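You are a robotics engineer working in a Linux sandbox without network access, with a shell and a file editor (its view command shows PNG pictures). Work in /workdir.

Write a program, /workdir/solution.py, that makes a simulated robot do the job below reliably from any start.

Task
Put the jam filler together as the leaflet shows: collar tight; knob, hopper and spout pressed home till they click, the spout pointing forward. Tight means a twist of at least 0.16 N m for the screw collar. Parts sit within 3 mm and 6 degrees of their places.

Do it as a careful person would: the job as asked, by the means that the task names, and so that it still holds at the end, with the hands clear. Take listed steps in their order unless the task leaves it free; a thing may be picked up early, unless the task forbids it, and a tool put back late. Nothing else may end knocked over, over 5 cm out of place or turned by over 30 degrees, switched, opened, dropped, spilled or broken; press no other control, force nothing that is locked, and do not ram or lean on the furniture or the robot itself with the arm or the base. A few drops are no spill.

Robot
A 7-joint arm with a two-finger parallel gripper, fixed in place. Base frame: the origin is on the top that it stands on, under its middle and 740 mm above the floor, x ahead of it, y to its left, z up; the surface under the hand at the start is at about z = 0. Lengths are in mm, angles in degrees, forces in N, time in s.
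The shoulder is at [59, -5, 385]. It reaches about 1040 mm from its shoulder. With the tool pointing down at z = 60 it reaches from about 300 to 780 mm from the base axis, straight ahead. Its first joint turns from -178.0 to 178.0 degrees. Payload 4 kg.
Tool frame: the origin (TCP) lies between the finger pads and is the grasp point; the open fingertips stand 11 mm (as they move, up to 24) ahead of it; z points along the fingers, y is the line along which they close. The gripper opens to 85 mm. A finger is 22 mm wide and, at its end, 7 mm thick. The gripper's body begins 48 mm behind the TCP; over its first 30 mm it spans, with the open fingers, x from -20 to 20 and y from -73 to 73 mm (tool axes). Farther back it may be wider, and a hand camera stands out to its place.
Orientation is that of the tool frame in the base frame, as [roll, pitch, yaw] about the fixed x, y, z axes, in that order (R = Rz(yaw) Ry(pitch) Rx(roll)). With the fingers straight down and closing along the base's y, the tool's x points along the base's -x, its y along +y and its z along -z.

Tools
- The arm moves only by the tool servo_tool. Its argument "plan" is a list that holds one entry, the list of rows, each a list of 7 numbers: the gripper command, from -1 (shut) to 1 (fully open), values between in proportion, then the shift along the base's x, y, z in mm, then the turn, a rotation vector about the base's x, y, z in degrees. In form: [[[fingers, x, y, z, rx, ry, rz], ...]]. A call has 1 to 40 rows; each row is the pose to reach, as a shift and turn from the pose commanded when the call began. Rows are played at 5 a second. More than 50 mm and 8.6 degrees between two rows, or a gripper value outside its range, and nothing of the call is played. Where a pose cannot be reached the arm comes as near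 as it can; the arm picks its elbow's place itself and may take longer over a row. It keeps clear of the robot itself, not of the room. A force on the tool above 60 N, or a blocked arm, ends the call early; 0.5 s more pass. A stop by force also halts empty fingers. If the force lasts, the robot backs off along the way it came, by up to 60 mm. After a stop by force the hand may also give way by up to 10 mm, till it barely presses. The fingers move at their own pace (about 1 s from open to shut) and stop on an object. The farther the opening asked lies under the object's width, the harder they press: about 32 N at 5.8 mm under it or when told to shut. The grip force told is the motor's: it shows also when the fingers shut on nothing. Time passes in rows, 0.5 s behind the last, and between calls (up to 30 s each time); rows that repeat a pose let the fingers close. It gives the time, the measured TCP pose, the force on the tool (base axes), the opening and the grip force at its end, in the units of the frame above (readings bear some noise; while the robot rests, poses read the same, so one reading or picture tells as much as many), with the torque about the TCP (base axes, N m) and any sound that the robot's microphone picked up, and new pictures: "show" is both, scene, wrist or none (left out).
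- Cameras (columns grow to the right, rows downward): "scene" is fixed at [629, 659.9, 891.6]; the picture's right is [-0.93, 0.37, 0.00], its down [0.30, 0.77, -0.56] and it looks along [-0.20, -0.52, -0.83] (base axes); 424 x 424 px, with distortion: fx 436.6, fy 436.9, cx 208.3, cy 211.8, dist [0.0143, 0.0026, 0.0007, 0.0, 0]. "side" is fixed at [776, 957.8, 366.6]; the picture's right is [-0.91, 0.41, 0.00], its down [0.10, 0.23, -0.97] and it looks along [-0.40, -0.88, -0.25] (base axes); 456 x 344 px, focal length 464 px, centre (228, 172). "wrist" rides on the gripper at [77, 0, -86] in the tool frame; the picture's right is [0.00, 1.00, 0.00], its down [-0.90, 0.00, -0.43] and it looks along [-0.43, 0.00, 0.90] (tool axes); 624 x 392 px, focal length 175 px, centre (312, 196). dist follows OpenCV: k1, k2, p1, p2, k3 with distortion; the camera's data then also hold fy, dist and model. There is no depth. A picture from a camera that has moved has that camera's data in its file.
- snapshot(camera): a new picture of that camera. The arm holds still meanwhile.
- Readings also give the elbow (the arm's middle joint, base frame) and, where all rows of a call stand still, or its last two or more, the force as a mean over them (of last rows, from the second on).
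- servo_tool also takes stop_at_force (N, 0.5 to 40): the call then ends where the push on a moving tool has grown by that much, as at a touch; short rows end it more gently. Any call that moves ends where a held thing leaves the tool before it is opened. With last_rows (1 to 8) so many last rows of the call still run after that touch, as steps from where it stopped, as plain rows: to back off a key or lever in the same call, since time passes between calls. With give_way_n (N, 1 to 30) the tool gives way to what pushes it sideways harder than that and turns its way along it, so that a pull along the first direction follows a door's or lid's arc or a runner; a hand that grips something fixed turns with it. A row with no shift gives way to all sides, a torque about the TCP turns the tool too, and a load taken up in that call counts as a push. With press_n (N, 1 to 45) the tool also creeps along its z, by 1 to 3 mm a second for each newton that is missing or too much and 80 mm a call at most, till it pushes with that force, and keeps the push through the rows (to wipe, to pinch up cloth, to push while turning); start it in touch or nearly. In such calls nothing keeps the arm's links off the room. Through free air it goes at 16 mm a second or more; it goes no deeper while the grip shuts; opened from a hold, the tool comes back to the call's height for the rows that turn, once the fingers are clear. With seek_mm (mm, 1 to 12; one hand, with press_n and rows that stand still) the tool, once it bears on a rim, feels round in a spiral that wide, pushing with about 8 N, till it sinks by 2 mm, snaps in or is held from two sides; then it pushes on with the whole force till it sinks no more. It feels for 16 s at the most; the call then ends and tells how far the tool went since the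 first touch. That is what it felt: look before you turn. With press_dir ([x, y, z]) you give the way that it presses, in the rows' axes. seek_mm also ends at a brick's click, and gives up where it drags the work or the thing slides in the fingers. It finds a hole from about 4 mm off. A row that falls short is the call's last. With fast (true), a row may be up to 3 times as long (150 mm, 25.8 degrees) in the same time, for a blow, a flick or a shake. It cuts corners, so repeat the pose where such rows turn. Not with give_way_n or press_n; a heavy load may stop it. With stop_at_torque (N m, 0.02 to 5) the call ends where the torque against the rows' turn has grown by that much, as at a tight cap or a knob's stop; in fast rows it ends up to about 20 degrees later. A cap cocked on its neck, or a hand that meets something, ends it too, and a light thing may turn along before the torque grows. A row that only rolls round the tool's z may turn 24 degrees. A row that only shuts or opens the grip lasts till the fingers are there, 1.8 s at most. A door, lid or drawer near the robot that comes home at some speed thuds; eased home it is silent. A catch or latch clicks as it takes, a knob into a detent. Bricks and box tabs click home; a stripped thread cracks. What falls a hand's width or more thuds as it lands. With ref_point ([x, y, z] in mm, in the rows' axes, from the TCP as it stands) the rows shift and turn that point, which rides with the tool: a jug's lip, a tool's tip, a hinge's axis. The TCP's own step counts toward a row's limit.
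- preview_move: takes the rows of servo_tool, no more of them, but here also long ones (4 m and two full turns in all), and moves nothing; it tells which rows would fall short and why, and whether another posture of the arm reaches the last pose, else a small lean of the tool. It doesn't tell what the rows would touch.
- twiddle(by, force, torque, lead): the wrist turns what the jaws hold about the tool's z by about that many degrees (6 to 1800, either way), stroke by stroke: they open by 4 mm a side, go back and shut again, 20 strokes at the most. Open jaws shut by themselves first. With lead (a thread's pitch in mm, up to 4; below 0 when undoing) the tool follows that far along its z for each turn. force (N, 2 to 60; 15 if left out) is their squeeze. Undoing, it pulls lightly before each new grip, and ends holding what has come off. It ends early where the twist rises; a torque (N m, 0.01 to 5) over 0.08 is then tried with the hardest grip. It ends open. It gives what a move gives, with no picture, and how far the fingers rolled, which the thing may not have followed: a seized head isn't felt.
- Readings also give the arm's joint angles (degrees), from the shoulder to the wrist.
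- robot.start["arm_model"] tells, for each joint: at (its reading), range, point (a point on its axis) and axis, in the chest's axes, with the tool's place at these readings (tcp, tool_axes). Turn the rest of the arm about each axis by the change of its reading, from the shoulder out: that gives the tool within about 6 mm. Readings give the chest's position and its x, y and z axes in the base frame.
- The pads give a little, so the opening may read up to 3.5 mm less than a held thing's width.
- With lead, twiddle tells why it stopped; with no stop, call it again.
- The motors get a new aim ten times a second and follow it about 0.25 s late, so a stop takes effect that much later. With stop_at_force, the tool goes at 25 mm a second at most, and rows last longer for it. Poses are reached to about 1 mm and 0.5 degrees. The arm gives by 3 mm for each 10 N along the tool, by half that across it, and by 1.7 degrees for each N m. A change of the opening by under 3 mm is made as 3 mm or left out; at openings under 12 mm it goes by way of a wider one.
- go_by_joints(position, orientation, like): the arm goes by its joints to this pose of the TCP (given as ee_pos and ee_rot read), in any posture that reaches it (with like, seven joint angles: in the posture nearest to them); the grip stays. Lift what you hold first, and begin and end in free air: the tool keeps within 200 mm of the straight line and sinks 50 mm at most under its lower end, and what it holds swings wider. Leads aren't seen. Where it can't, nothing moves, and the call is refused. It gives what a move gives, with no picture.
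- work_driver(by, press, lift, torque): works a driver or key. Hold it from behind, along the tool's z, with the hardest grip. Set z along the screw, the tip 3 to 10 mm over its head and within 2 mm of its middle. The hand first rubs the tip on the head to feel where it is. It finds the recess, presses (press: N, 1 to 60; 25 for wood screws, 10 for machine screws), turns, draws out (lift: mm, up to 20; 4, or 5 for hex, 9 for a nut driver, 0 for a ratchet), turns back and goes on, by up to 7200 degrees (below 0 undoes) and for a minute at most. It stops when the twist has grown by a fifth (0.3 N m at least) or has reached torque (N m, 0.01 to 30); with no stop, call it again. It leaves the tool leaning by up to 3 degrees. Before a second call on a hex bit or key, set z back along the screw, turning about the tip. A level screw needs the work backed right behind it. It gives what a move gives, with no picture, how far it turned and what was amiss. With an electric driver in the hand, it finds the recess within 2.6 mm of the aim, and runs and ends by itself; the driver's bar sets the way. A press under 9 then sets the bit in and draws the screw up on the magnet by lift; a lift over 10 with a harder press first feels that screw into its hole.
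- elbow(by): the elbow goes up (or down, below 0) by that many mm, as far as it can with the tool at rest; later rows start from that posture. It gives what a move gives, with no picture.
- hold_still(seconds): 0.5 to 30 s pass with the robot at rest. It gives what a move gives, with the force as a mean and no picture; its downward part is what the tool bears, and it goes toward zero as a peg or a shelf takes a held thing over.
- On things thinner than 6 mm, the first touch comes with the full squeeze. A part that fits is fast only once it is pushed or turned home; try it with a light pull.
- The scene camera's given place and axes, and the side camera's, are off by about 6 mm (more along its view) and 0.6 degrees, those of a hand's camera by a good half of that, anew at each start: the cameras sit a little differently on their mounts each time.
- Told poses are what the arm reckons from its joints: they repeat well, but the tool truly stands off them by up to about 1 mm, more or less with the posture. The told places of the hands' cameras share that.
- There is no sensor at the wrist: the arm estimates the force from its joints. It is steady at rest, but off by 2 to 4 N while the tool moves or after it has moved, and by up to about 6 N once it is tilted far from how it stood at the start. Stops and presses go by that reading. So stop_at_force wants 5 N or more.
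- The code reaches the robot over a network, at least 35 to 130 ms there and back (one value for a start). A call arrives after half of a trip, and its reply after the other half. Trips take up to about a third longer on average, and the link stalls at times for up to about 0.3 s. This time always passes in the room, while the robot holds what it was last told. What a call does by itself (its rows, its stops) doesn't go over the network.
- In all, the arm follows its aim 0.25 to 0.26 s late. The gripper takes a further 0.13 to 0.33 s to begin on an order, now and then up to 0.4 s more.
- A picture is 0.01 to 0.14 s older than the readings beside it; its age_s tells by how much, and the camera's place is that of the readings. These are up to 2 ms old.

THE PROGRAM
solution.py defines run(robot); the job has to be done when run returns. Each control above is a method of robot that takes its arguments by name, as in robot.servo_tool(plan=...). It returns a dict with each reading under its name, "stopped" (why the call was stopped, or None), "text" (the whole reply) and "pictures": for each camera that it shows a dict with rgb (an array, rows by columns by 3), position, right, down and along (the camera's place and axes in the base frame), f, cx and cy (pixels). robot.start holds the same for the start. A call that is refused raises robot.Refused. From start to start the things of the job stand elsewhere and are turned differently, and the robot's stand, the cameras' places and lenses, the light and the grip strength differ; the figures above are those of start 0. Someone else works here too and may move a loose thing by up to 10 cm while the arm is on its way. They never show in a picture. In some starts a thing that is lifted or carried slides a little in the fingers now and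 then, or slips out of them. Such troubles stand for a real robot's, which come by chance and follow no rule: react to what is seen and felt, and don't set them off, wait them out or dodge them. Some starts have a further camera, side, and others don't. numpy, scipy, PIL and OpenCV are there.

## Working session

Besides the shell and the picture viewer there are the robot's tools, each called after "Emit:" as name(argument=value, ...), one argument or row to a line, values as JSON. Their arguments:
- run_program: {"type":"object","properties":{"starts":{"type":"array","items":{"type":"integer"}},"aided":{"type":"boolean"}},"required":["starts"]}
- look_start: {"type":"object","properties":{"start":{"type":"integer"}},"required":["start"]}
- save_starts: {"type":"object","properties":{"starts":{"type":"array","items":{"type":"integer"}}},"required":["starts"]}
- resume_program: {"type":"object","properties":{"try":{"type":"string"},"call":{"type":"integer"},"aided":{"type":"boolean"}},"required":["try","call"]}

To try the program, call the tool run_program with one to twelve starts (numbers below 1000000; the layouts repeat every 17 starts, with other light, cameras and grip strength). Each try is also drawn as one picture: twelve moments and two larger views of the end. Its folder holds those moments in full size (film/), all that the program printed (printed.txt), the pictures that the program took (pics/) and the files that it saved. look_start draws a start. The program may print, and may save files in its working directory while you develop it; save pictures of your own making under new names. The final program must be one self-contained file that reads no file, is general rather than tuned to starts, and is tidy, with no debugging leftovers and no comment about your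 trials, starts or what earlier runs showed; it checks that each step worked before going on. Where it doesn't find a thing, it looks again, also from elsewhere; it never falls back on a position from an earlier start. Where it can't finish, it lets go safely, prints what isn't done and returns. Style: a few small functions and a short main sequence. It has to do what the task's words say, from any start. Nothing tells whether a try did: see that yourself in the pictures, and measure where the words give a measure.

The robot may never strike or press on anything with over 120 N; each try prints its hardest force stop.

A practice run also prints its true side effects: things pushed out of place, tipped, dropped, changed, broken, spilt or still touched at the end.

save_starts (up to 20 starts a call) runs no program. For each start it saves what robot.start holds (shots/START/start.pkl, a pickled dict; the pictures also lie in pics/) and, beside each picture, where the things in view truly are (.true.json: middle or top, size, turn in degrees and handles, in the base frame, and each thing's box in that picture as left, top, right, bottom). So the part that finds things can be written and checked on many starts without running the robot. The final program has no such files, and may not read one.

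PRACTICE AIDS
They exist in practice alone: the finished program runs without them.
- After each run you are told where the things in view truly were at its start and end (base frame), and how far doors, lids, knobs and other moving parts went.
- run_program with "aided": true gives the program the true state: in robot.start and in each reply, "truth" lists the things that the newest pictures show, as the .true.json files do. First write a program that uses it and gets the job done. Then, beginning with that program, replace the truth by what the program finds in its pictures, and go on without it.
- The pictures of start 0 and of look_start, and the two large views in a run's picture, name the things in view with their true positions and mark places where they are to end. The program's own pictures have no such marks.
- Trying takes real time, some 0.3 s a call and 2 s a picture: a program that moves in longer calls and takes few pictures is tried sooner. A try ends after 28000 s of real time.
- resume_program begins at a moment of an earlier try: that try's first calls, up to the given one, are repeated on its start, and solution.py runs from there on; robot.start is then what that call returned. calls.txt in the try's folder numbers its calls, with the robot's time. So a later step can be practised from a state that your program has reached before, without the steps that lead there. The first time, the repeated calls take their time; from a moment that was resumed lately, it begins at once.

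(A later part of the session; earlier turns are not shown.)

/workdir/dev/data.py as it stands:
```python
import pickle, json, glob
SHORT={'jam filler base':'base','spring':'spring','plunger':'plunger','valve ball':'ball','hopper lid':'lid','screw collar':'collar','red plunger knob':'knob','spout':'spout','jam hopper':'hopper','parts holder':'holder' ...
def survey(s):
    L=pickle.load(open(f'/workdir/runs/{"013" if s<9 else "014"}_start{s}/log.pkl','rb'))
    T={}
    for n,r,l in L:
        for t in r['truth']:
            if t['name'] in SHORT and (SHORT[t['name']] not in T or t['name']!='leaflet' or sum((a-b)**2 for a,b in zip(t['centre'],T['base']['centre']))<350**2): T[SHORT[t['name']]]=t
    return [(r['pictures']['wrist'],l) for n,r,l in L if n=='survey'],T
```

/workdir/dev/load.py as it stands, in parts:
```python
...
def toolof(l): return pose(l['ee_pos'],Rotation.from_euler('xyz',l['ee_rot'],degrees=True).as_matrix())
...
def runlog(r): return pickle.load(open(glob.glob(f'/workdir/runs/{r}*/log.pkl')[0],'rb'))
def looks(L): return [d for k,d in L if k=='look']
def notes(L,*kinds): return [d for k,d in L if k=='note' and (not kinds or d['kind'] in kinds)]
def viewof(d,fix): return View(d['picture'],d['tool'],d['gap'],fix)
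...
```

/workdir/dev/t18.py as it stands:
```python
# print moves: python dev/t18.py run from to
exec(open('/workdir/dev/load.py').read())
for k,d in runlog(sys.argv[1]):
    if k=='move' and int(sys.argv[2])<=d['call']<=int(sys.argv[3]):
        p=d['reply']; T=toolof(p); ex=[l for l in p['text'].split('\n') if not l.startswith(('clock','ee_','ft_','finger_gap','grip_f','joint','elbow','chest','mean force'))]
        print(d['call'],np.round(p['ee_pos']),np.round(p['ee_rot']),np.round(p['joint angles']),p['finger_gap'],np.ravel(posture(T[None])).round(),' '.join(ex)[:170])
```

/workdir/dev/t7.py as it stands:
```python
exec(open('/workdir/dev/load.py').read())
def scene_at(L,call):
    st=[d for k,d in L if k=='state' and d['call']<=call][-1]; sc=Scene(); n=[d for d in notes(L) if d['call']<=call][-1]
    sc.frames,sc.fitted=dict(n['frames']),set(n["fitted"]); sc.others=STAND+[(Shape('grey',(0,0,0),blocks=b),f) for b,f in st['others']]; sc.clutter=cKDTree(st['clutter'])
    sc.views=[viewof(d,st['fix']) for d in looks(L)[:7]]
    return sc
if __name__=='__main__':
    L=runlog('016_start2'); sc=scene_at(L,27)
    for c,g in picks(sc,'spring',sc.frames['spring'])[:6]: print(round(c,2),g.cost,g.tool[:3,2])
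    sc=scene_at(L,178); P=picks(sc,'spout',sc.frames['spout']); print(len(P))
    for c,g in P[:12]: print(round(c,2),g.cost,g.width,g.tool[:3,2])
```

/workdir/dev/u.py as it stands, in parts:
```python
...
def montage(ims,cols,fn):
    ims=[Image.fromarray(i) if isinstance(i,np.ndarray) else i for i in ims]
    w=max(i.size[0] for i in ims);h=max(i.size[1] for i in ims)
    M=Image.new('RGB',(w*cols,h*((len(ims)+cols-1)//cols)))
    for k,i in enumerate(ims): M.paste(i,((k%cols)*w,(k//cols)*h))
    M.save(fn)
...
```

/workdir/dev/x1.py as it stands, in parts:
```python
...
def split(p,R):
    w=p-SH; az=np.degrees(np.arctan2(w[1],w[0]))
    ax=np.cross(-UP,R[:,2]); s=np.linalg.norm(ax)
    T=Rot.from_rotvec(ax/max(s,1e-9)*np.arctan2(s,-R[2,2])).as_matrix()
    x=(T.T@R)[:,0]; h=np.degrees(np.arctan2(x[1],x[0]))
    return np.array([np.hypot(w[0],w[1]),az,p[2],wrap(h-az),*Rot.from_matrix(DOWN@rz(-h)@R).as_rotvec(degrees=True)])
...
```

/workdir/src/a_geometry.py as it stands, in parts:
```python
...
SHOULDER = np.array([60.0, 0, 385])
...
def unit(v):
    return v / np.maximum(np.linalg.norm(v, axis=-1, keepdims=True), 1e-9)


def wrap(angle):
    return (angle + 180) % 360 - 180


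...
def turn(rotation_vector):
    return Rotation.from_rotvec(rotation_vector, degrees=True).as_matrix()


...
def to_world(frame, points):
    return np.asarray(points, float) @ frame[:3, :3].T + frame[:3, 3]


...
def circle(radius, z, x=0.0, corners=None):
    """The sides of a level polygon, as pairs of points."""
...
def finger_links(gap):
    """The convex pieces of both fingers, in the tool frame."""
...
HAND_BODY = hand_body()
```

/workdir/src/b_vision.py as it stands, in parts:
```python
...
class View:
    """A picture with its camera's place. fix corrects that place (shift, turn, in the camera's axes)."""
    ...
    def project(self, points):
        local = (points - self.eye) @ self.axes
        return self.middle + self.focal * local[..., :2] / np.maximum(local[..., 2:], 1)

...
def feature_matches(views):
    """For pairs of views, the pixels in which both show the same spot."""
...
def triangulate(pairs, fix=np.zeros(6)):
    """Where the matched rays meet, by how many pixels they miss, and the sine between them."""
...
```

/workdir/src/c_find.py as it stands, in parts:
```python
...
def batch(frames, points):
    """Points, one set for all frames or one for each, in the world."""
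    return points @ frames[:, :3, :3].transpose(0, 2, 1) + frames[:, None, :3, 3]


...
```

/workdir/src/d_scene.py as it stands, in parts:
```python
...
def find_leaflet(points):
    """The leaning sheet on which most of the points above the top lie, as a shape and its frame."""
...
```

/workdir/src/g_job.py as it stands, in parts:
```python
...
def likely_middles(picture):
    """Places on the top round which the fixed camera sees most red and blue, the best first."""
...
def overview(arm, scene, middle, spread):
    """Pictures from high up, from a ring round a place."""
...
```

View /workdir/runs/024_start14/film.png

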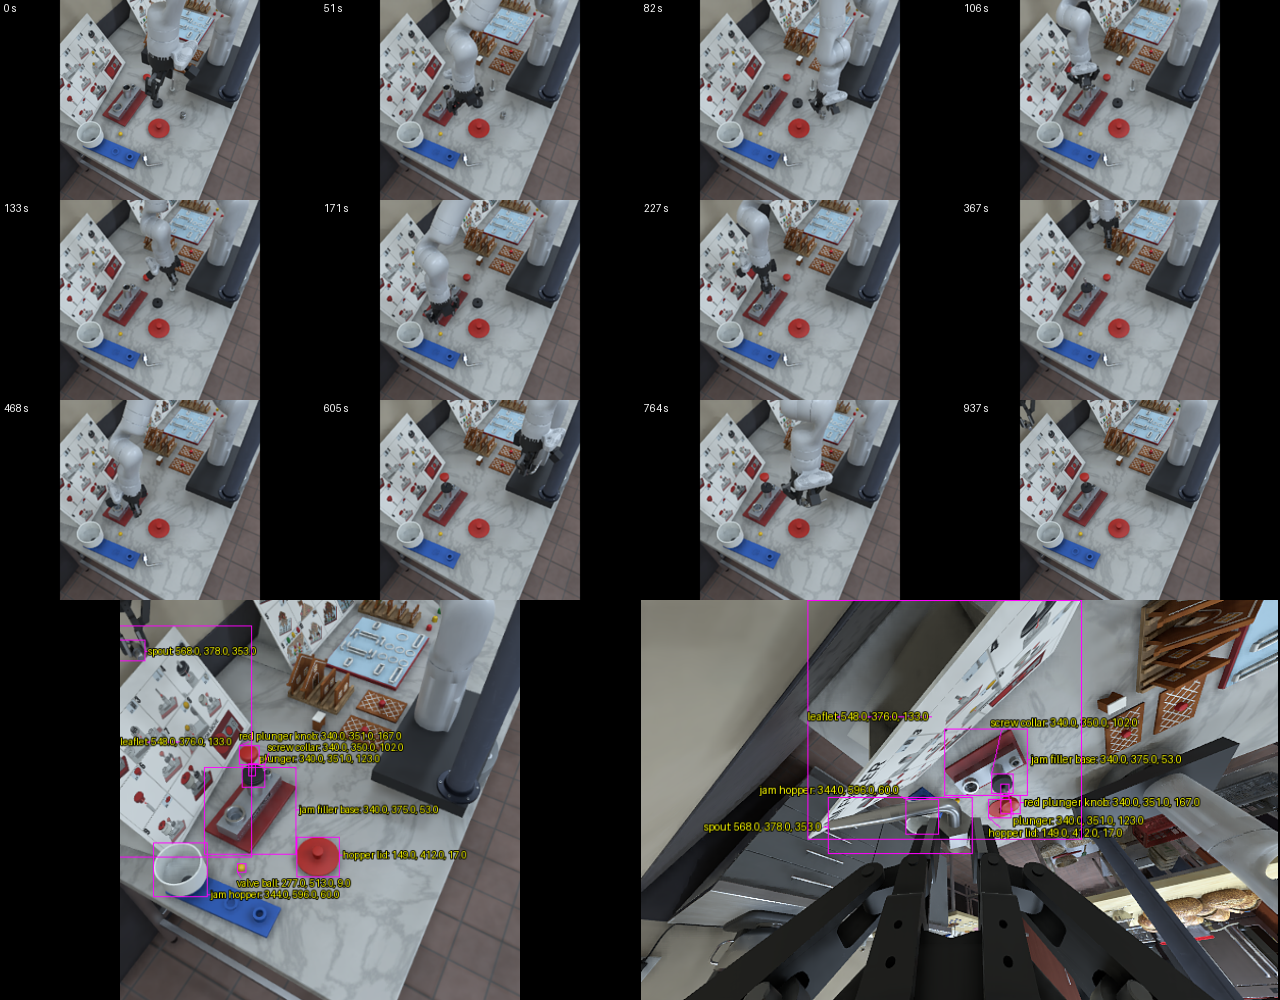

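View /workdir/runs/024_start0/film.png

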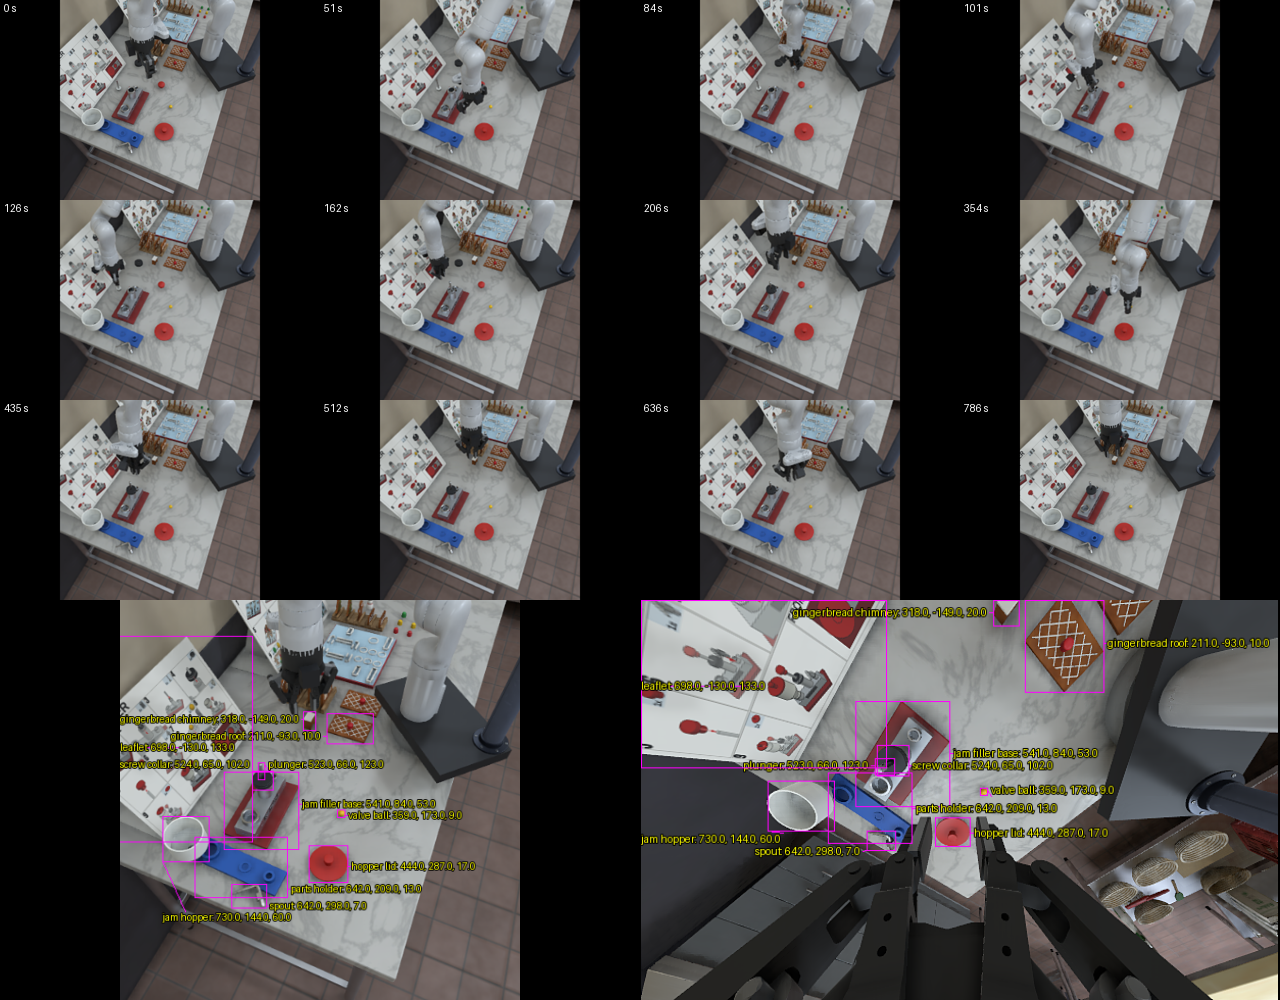

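```bash
cd /workdir && grep -H -E "left the tool|thud" runs/0[12]*/trace.txt | cut -c1-190 | grep -v "024_start14"; python dev/t18.py 024_start0 138 149; python dev/t18.py 024_start14 196 203; ls runs/024_start0 runs/024_start0/film; cat > dev/q7.py <<'E'
exec(open('/workdir/dev/t7.py').read().split("if __name__")[0])
L=runlog('024_start14'); n=notes(L,'aside')[0]; print(n['frame'][:3,3],n['frames']['base'][:3,3])
L=runlog('024_start0'); LK=looks(L)
ims=[]
for d in LK:
    if 150<d['call']<200:
        v=viewof(d,np.zeros(6)); p=v.project(np.array([545,-375,14.]))
        if 0<p[0]<624 and 0<p[1]<392:
            im=v.rgb.copy(); cv2.circle(im,tuple(p.astype(int)),14,(0,255,0),1); ims.append(im); print(d['call'],p)
montage(ims[:6],2,'v/a.png')
E
python dev/q7.py
```

```text
runs/020_start0/trace.txt:186      * ['heard: thud'] stopped in row 5: the held thing left the tool; the commanded pose is now the measured one [352.5, 33.2, 224.1] 0.0
runs/021_start5/trace.txt:141      * ['heard: thud'] stopped in row 12: the held thing left the tool; the commanded pose is now the measured one [538.3, 28.0, 258.6] 23.6
runs/021_start5/trace.txt:knob: the arm didn't get there (stopped in row 12: the held thing left the tool; the commanded pose is now the measured one)
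runs/021_start5/trace.txt:162      * [] stopped in row 5: the held thing left the tool; the commanded pose is now the measured one [519.7, -18.6, 66.9] 25.9
runs/022_start7/trace.txt:229      * [] stopped in row 2: the held thing left the tool; the commanded pose is now the measured one [195.0, -595.1, 98.4] 0.0
runs/023_start0/trace.txt:194      * [] stopped in row 2: the held thing left the tool; the commanded pose is now the measured one [623.0, 317.5, 44.1] 0.0
runs/023_start5/trace.txt: 66      * [] stopped in row 4: the held thing left the tool; the commanded pose is now the measured one [390.3, 49.0, 117.5] 0.0
runs/023_start7/trace.txt:295      * ['heard: thud'] stopped in row 4: the held thing left the tool; the commanded pose is now the measured one [198.4, -585.7, 233.5] 0.0
runs/023_start7/trace.txt:467      * ['heard: thud, thud'] None [412.9, -766.0, 152.5] 12.0
runs/024_start0/trace.txt:147      * ['heard: thud'] stopped in row 5: the held thing left the tool; the commanded pose is now the measured one [351.4, 33.2, 254.1] 0.0
139 [353.  33.  45.] [-180.   -0.   25.] [  8.  48.   3. 136.  37.  -4. -18.] 52.1 [19.  7.] 
140 [351.  33.  37.] [-180.   -0.   25.] [  9.  49.   4. 136.  37.  -6. -18.] 52.1 [18.  6.] 
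141 [352.  33.  37.] [180.   0.  25.] [ 10.  49.   4. 135.  36.  -5. -18.] 52.1 [19.  7.] 
142 [352.  32.  36.] [-180.   -0.   25.] [  9.  49.   4. 135.  37.  -6. -18.] 52.1 [19.  7.] 
143 [351.  33.  37.] [-180.   -0.   25.] [  9.  49.   4. 136.  37.  -6. -18.] 52.1 [19.  6.] 
144 [351.  33.  37.] [-180.   -0.   25.] [  9.  49.   4. 136.  36.  -6. -18.] 37.3 [18.  6.] 
145 [352.  33.  49.] [-180.   -0.   25.] [  8.  47.   2. 136.  37.  -3. -18.] 37.3 [18.  6.] 
146 [352.  32.  69.] [-180.   -0.   25.] [  5.  43.  -1. 136.  37.   1. -18.] 37.3 [19.  6.] 
147 [351.  33. 254.] [180.  -0.  25.] [-27.  15. -40. 126.  14.  43.   2.] 0.0 [18. 15.] heard: thud stopped in row 5: the held thing left the tool; the commanded pose is now the measured one
148 [352.  33. 254.] [180.  -0.  25.] [-27.  15. -40. 126.  14.  43.   3.] 8.1 [18. 15.] 
149 [351.  34. 264.] [180.  -0.  25.] [-28.  14. -41. 125.  13.  45.   4.] 8.1 [18. 16.] 
196 [124. 564.  41.] [170.  37. 123.] [ 94.  83. -10.  36.  34.  92.  20.] 22.7 [23. 12.] 
197 [124. 563.  60.] [170.  37. 123.] [ 94.  81. -10.  38.  34.  93.  20.] 22.7 [24. 14.] 
198 [540. 372. 323.] [169.  18. -41.] [ 30.  64.  -7.  18.  -9. 113. -76.] 22.7 [-74.  -2.] the forearm leant on something, up to 40 N stops so far: 1 stopped in row 32: the arm was blocked (forearm on something outside); the commanded pose is now the measured o
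199 [525. 372. 325.] [168.  18. -41.] [ 30.  61.  -7.  26.  -9. 110. -76.] 22.7 [-74.   2.] the forearm leant on something, up to 68 N hardest press of base, trunk or arm so far: 66 N stops so far: 2 stopped in row 2: the arm was blocked (forearm on something ou
200 [531. 369. 325.] [168.  21. -43.] [ 28.  62.  -8.  24. -11. 110. -77.] 22.7 [-75.   1.] the forearm leant on something, up to 39 N hardest press of base, trunk or arm so far: 66 N stops so far: 3 stopped in row 4: the arm was blocked (forearm on something ou
201 [527. 368. 327.] [168.  21. -44.] [ 28.  62.  -8.  24. -11. 112. -77.] 22.7 [-75.   0.] the forearm leant on something, up to 67 N hardest press of base, trunk or arm so far: 66 N stops so far: 4 stopped in row 2: the arm was blocked (forearm on something ou
202 [527. 369. 328.] [168.  21. -44.] [ 28.  62.  -8.  24. -11. 112. -77.] 22.7 [-75.  -0.] the forearm leant on something, up to 65 N hardest press of base, trunk or arm so far: 66 N stops so far: 5 stopped in row 3: the arm was blocked (forearm on something ou
203 [ 61. 528. 125.] [180.  -0.  22.] [ 82.  49. -13.  88.  14.  44. -79.] 22.7 [-68.  53.] the forearm leant on something, up to 46 N hardest press of base, trunk or arm so far: 66 N stops so far: 5
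runs/024_start0:
calls.txt
film
film.png
log.pkl
pics
printed.txt
solution.py
trace.txt

runs/024_start0/film:
00_0s.png
01_51s.png
02_84s.png
03_101s.png
04_126s.png
05_162s.png
06_206s.png
07_354s.png
08_435s.png
09_512s.png
10_636s.png
11_786s.png
[554.08 374.76  14.68] [340.81 376.18   0.49]
151 [265.6  305.03]
153 [335.01 318.71]
155 [417.8  290.35]
157 [532.34 167.21]
159 [559.33  84.26]
169 [536.62 127.97]
171 [530.61 169.55]
173 [412.34 304.32]
175 [339.28 331.22]
177 [281.15 317.27]
179 [249.08 289.44]
181 [329.43 305.28]
183 [425.21 272.22]
185 [534.26 164.5 ]
187 [587.75  30.38]
195 [396.5    8.03]
197 [527.6  149.07]
199 [529.84 171.01]
```

View /workdir/v/a.png

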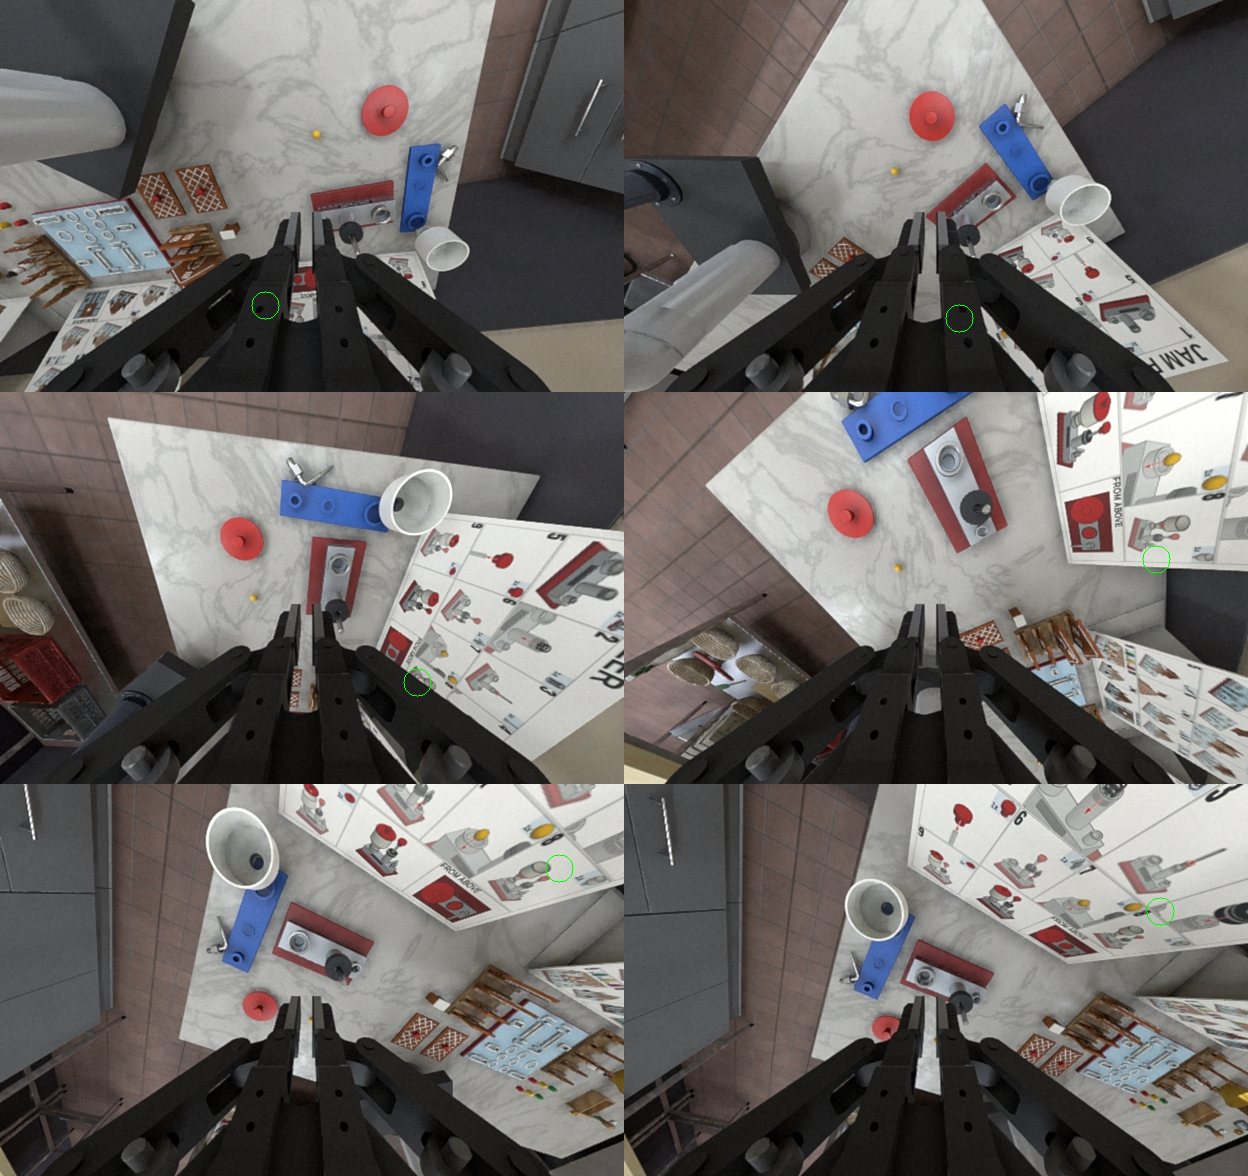

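```bash
cd /workdir && cat > dev/q8.py <<'E'
exec(open('/workdir/dev/t7.py').read().split("if __name__")[0])
import json
L=runlog('024_start14'); M={d['call']:d for k,d in L if k=='move'}
for c in (198,199,256,257,330,332):
    T=toolof(M[c]['reply']); P=to_world(T,np.r_[HAND_BODY,np.concatenate(finger_links(22))]); print(c,P[P[:,0].argmax()],to_world(T,-310*Z),M[c]['reply']['elbow'])
for s in range(17):
    t={}
    for f in glob.glob(f'shots/{s}/**/*.true.json',recursive=True):
        J=json.load(open(f)); J=J if isinstance(J,list) else J.get('things',J)
        for x in J:
            k=x['name']
            if k=='leaflet':
                if np.linalg.norm(np.array(x['centre'])-[b for b in J if b['name']=='jam filler base'][0]['centre'])>330 if any(b['name']=='jam filler base' for b in J) else True: k='leaflet2'
            t[k]=x
    g=t.get('gingerbread chimney') or t.get('biscuit rack')
    if not g or 'leaflet' not in t: print(s,'-',list(t)); continue
    yaw=g['yaw']; R=turn(yaw*Z); o=np.array(t['gingerbread chimney']['centre']) if 'gingerbread chimney' in t else None
    f=lambda p:((np.array(p)-o)@R)[:2].round()
    print(s,yaw,'leaflet',f(t['leaflet']['centre']),round(wrap(t['leaflet']['yaw']-yaw)),'base',f(t['jam filler base']['centre']),round(wrap(t['jam filler base']['yaw']-yaw)),'robot',f([60,0,0]),'chim',o)
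E
python dev/q8.py
```

```text
198 [704.77 365.81 615.99] [651.58 353.99 612.12] [391.0, 182.9, 569.1]
199 [692.46 367.18 615.9 ] [639.25 355.26 612.57] [380.0, 178.1, 592.1]
256 [708.12 284.52 616.91] [654.66 295.53 619.23] [376.1, 149.8, 619.1]
257 [707.66 284.78 617.02] [654.22 295.81 619.49] [376.1, 149.8, 619.1]
330 [698.65 402.64 415.72] [608.71 326.7  622.17] [394.0, 98.0, 621.9]
332 [706.71 325.71 488.46] [651.01 319.78 659.09] [398.0, 147.1, 588.0]
0 - ['jam filler base', 'spring', 'plunger', 'valve ball', 'hopper lid', 'screw collar', 'red plunger knob', 'spout', 'jam hopper', 'parts holder']
1 -90.0 leaflet [-223.  248.] 0 base [-289.   -8.] -1 robot [ 270. -270.] chim [330. 270.  20.]
2 - ['jam filler base', 'spring', 'plunger', 'valve ball', 'hopper lid', 'screw collar', 'red plunger knob', 'spout', 'jam hopper', 'parts holder', 'leaflet']
3 - ['jam filler base', 'spring', 'plunger', 'valve ball', 'hopper lid', 'screw collar', 'red plunger knob', 'spout', 'jam hopper', 'parts holder', 'leaflet']
4 - ['jam filler base', 'spring', 'plunger', 'valve ball', 'hopper lid', 'screw collar', 'red plunger knob', 'spout', 'jam hopper']
5 - ['jam filler base', 'spring', 'plunger', 'valve ball', 'hopper lid', 'screw collar', 'red plunger knob', 'spout', 'jam hopper', 'gingerbread roof']
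6 -135.0 leaflet [-286.  248.] 1 base [-288.   -5.] -3 robot [  28. -288.] chim [ 283. -184.   20.]
7 - ['jam filler base', 'spring', 'plunger', 'valve ball', 'hopper lid', 'screw collar', 'red plunger knob', 'spout', 'jam hopper', 'window gable', 'door gable', 'gingerbread wall', 'biscuit rack', 'gingerbread chimney', 'leaflet2']
8 -90.0 leaflet [-243.  253.] -2 base [-270.   35.] -24 robot [ 270. -270.] chim [330. 270.  20.]
9 - ['jam filler base', 'spring', 'plunger', 'valve ball', 'hopper lid', 'screw collar', 'red plunger knob', 'spout', 'jam hopper', 'gingerbread chimney', 'gingerbread wall', 'door gable', 'window gable', 'gingerbread roof', 'biscuit rack']
10 -135.0 leaflet [-265.  254.] 0 base [-305.   10.] 0 robot [ 277. -238.] chim [424.  28.  20.]
11 - ['jam filler base', 'spring', 'plunger', 'valve ball', 'hopper lid', 'screw collar', 'red plunger knob', 'spout', 'jam hopper', 'parts holder']
12 - ['jam filler base', 'spring', 'plunger', 'valve ball', 'hopper lid', 'screw collar', 'red plunger knob', 'spout', 'jam hopper', 'gingerbread chimney', 'door gable', 'gingerbread wall', 'window gable', 'gingerbread roof', 'biscuit rack']
13 -90.0 leaflet [-286.  245.] 0 base [-313.  -15.] 2 robot [ 170. -270.] chim [330. 170.  20.]
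14 - ['jam filler base', 'spring', 'plunger', 'valve ball', 'hopper lid', 'screw collar', 'red plunger knob', 'spout', 'jam hopper', 'parts holder']
15 - ['jam filler base', 'spring', 'plunger', 'valve ball', 'hopper lid', 'screw collar', 'red plunger knob', 'spout', 'jam hopper']
16 - ['jam filler base', 'spring', 'plunger', 'valve ball', 'hopper lid', 'screw collar', 'red plunger knob', 'spout', 'jam hopper', 'gingerbread roof']
```

```bash
cd /workdir && python dev/t18.py 024_start12 229 236; cat > dev/q9.py <<'E'
exec(open('/workdir/dev/t7.py').read().split("if __name__")[0])
L=runlog('024_start12')
for n in notes(L,'close','slide','hover'):
    if n['name']=='spout': print(n['kind'],n['call'],n['truth']['spout']['centre'],to_world(n['frame'],25*Z) if n['kind']!='slide' else n['frame'][:3,3])
for k,d in L:
    if k=='move' and 229<d['call']<236: print(d['call'],d['reply']['ee_pos'],d['reply']['ft_force'],d['kw'])
# wall clearance of the first overview
import data
FIX=pickle.load(open('/workdir/dev/fix.pkl','rb'))
class A:
    roll=0
    def __init__(s): s.P=[]
    def travel(s,T,sc): s.P.append(T)
    def look(s): pass
for s in range(17):
    S,T=data.survey(s); V=[View(p,toolof(l),l['finger_gap'],FIX[s]) for p,l in S]
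    P,miss,sine=triangulate(feature_matches(V)); sh,F=find_leaflet(P[(abs(miss)<1)&(sine>.12)])[0]
    st=pickle.load(open(f'shots/{s}/start.pkl','rb')); m=next(likely_middles(st['pictures']['scene'])); a=A(); overview(a,None,m,150)
    back=unit(-F[:3,2]*[1,1,0]); pts=batch(np.array(a.P),np.r_[HAND_BODY,np.concatenate(finger_links(85))])
    print(s,'leaflet',F[:3,3].round(),'behind centre',((pts-F[:3,3])@back).max().round(),'middle',((m-F[:3,3])@back).round(),'base',((T['base']['centre']-F[:3,3])@back).round(),'robot',((SHOULDER-F[:3,3])@back).round())
E
python dev/q9.py
```

```text
230 [174. 618.  98.] [-180.    0.   25.] [ 80.  62.   1.  63.  -1.  56. -54.] 0.0 [-54.  47.] 
231 [126. 777.  82.] [180. -30.  78.] [ 86.  67.  -3.  63.  19.  22. -24.] 0.0 [-18.  47.] 
232 [125. 778.  44.] [180. -30.  78.] [ 86.  70.  -1.  63.  19.  18. -24.] 0.0 [-18.  47.] stopped in row 16: the force on the tool changed by as much as was asked; the commanded pose now lies on the row's line, as far along as the tool got
233 [ 89. 761.  45.] [180. -30.  78.] [ 91.  68.   2.  68.  18.  15. -28.] 0.0 [-23.  55.] 
234 [ 89. 761.  85.] [180. -30.  78.] [ 90.  64.   0.  69.  18.  18. -27.] 0.0 [-23.  57.] 
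235 [ 89. 761.  85.] [180. -30.  78.] [ 90.  64.   0.  69.  18.  18. -27.] 49.5 [-23.  57.] 
236 [ 89. 696. 125.] [180.  -0.  88.] [ 84.  71. -13.  37.  13.  73.  -5.] 49.5 [-0. 13.] 
close 229 [131.0, 815.0, 11.0] [128.05 789.5   11.62]
slide 229 [131.0, 815.0, 11.0] [125.55 777.77  52.4 ]
close 241 [132.0, 817.0, 11.0] [128.3  791.02  11.95]
close 247 [132.0, 817.0, 11.0] [128.69 791.02  12.45]
hover 250 [132.0, 817.0, 11.0] [127.73 789.99  12.45]
close 268 [56.0, 401.0, 7.0] [ 65.61 427.26   9.92]
hover 271 [56.0, 401.0, 7.0] [ 66.36 426.44   9.92]
230 [174.4, 618.4, 97.6] [-0.7, 0.9, -0.1] {}
231 [125.7, 777.3, 82.2] [2.3, -0.3, -2.4] {}
232 [125.3, 778.1, 44.5] [0.7, 0.4, -0.7] {'stop_at_force': 6}
233 [89.4, 760.9, 45.1] [2.1, -0.1, -2.2] {'stop_at_force': 15}
234 [89.4, 760.8, 85.1] [0.6, 1.0, -3.5] {}
235 [89.3, 760.8, 85.1] [0.8, 1.1, -3.6] {}
0 leaflet [727. -68. 133.] behind centre -95.0 middle -291.0 base -237.0 robot -497.0
1 leaflet [549. 592. 133.] behind centre -136.0 middle -319.0 base -225.0 robot -468.0
2 leaflet [ 667. -101.  133.] behind centre -83.0 middle -278.0 base -207.0 robot -494.0
3 leaflet [ 344. -563.  133.] behind centre -107.0 middle -293.0 base -211.0 robot -563.0
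4 leaflet [746. -41. 133.] behind centre -74.0 middle -270.0 base -216.0 robot -506.0
5 leaflet [718. -71. 133.] behind centre -84.0 middle -280.0 base -245.0 robot -508.0
6 leaflet [692. -96. 133.] behind centre -85.0 middle -271.0 base -232.0 robot -521.0
7 leaflet [  96. -820.  133.] behind centre -117.0 middle -292.0 base -239.0 robot -543.0
8 leaflet [557. 535. 133.] behind centre -100.0 middle -297.0 base -192.0 robot -478.0
9 leaflet [ 597. -558.  133.] behind centre -127.0 middle -324.0 base -181.0 robot -558.0
10 leaflet [794.  79. 133.] behind centre -94.0 middle -283.0 base -216.0 robot -474.0
11 leaflet [ 689. -100.  133.] behind centre -70.0 middle -261.0 base -209.0 robot -496.0
12 leaflet [510. 605. 133.] behind centre -104.0 middle -286.0 base -212.0 robot -429.0
13 leaflet [551. 473. 133.] behind centre -63.0 middle -261.0 base -236.0 robot -474.0
14 leaflet [514. 437. 133.] behind centre -74.0 middle -264.0 base -181.0 robot -510.0
15 leaflet [ 663. -504.  133.] behind centre -138.0 middle -312.0 base -214.0 robot -504.0
16 leaflet [560. 543. 133.] behind centre -82.0 middle -272.0 base -216.0 robot -500.0
```

```bash
cd /workdir && wc -l src/*.py && cat build.sh
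```

```text
  267 src/a_geometry.py
  114 src/b_vision.py
  212 src/c_find.py
   75 src/d_scene.py
  135 src/e_arm.py
  113 src/f_plan.py
  590 src/g_job.py
 1506 total
# usage: sh build.sh final | sh build.sh dev [RESUME tuple] [UNTIL]
cd /workdir
if [ "$1" = final ]; then cat src/*.py | grep -v '^ *note(' > solution.py
else (cat src/*.py; cat dev/hook.py; echo "RESUME=${2:-None}"; echo "UNTIL=${3:-None}"; echo "DEV_TRIES=${4:-2}"; echo "OFFSET=${5:-0}"; echo "DROP=${6:-()}") > solution.py; fi
python -c "import ast;ast.parse(open('solution.py').read())" && wc -l solution.py
```

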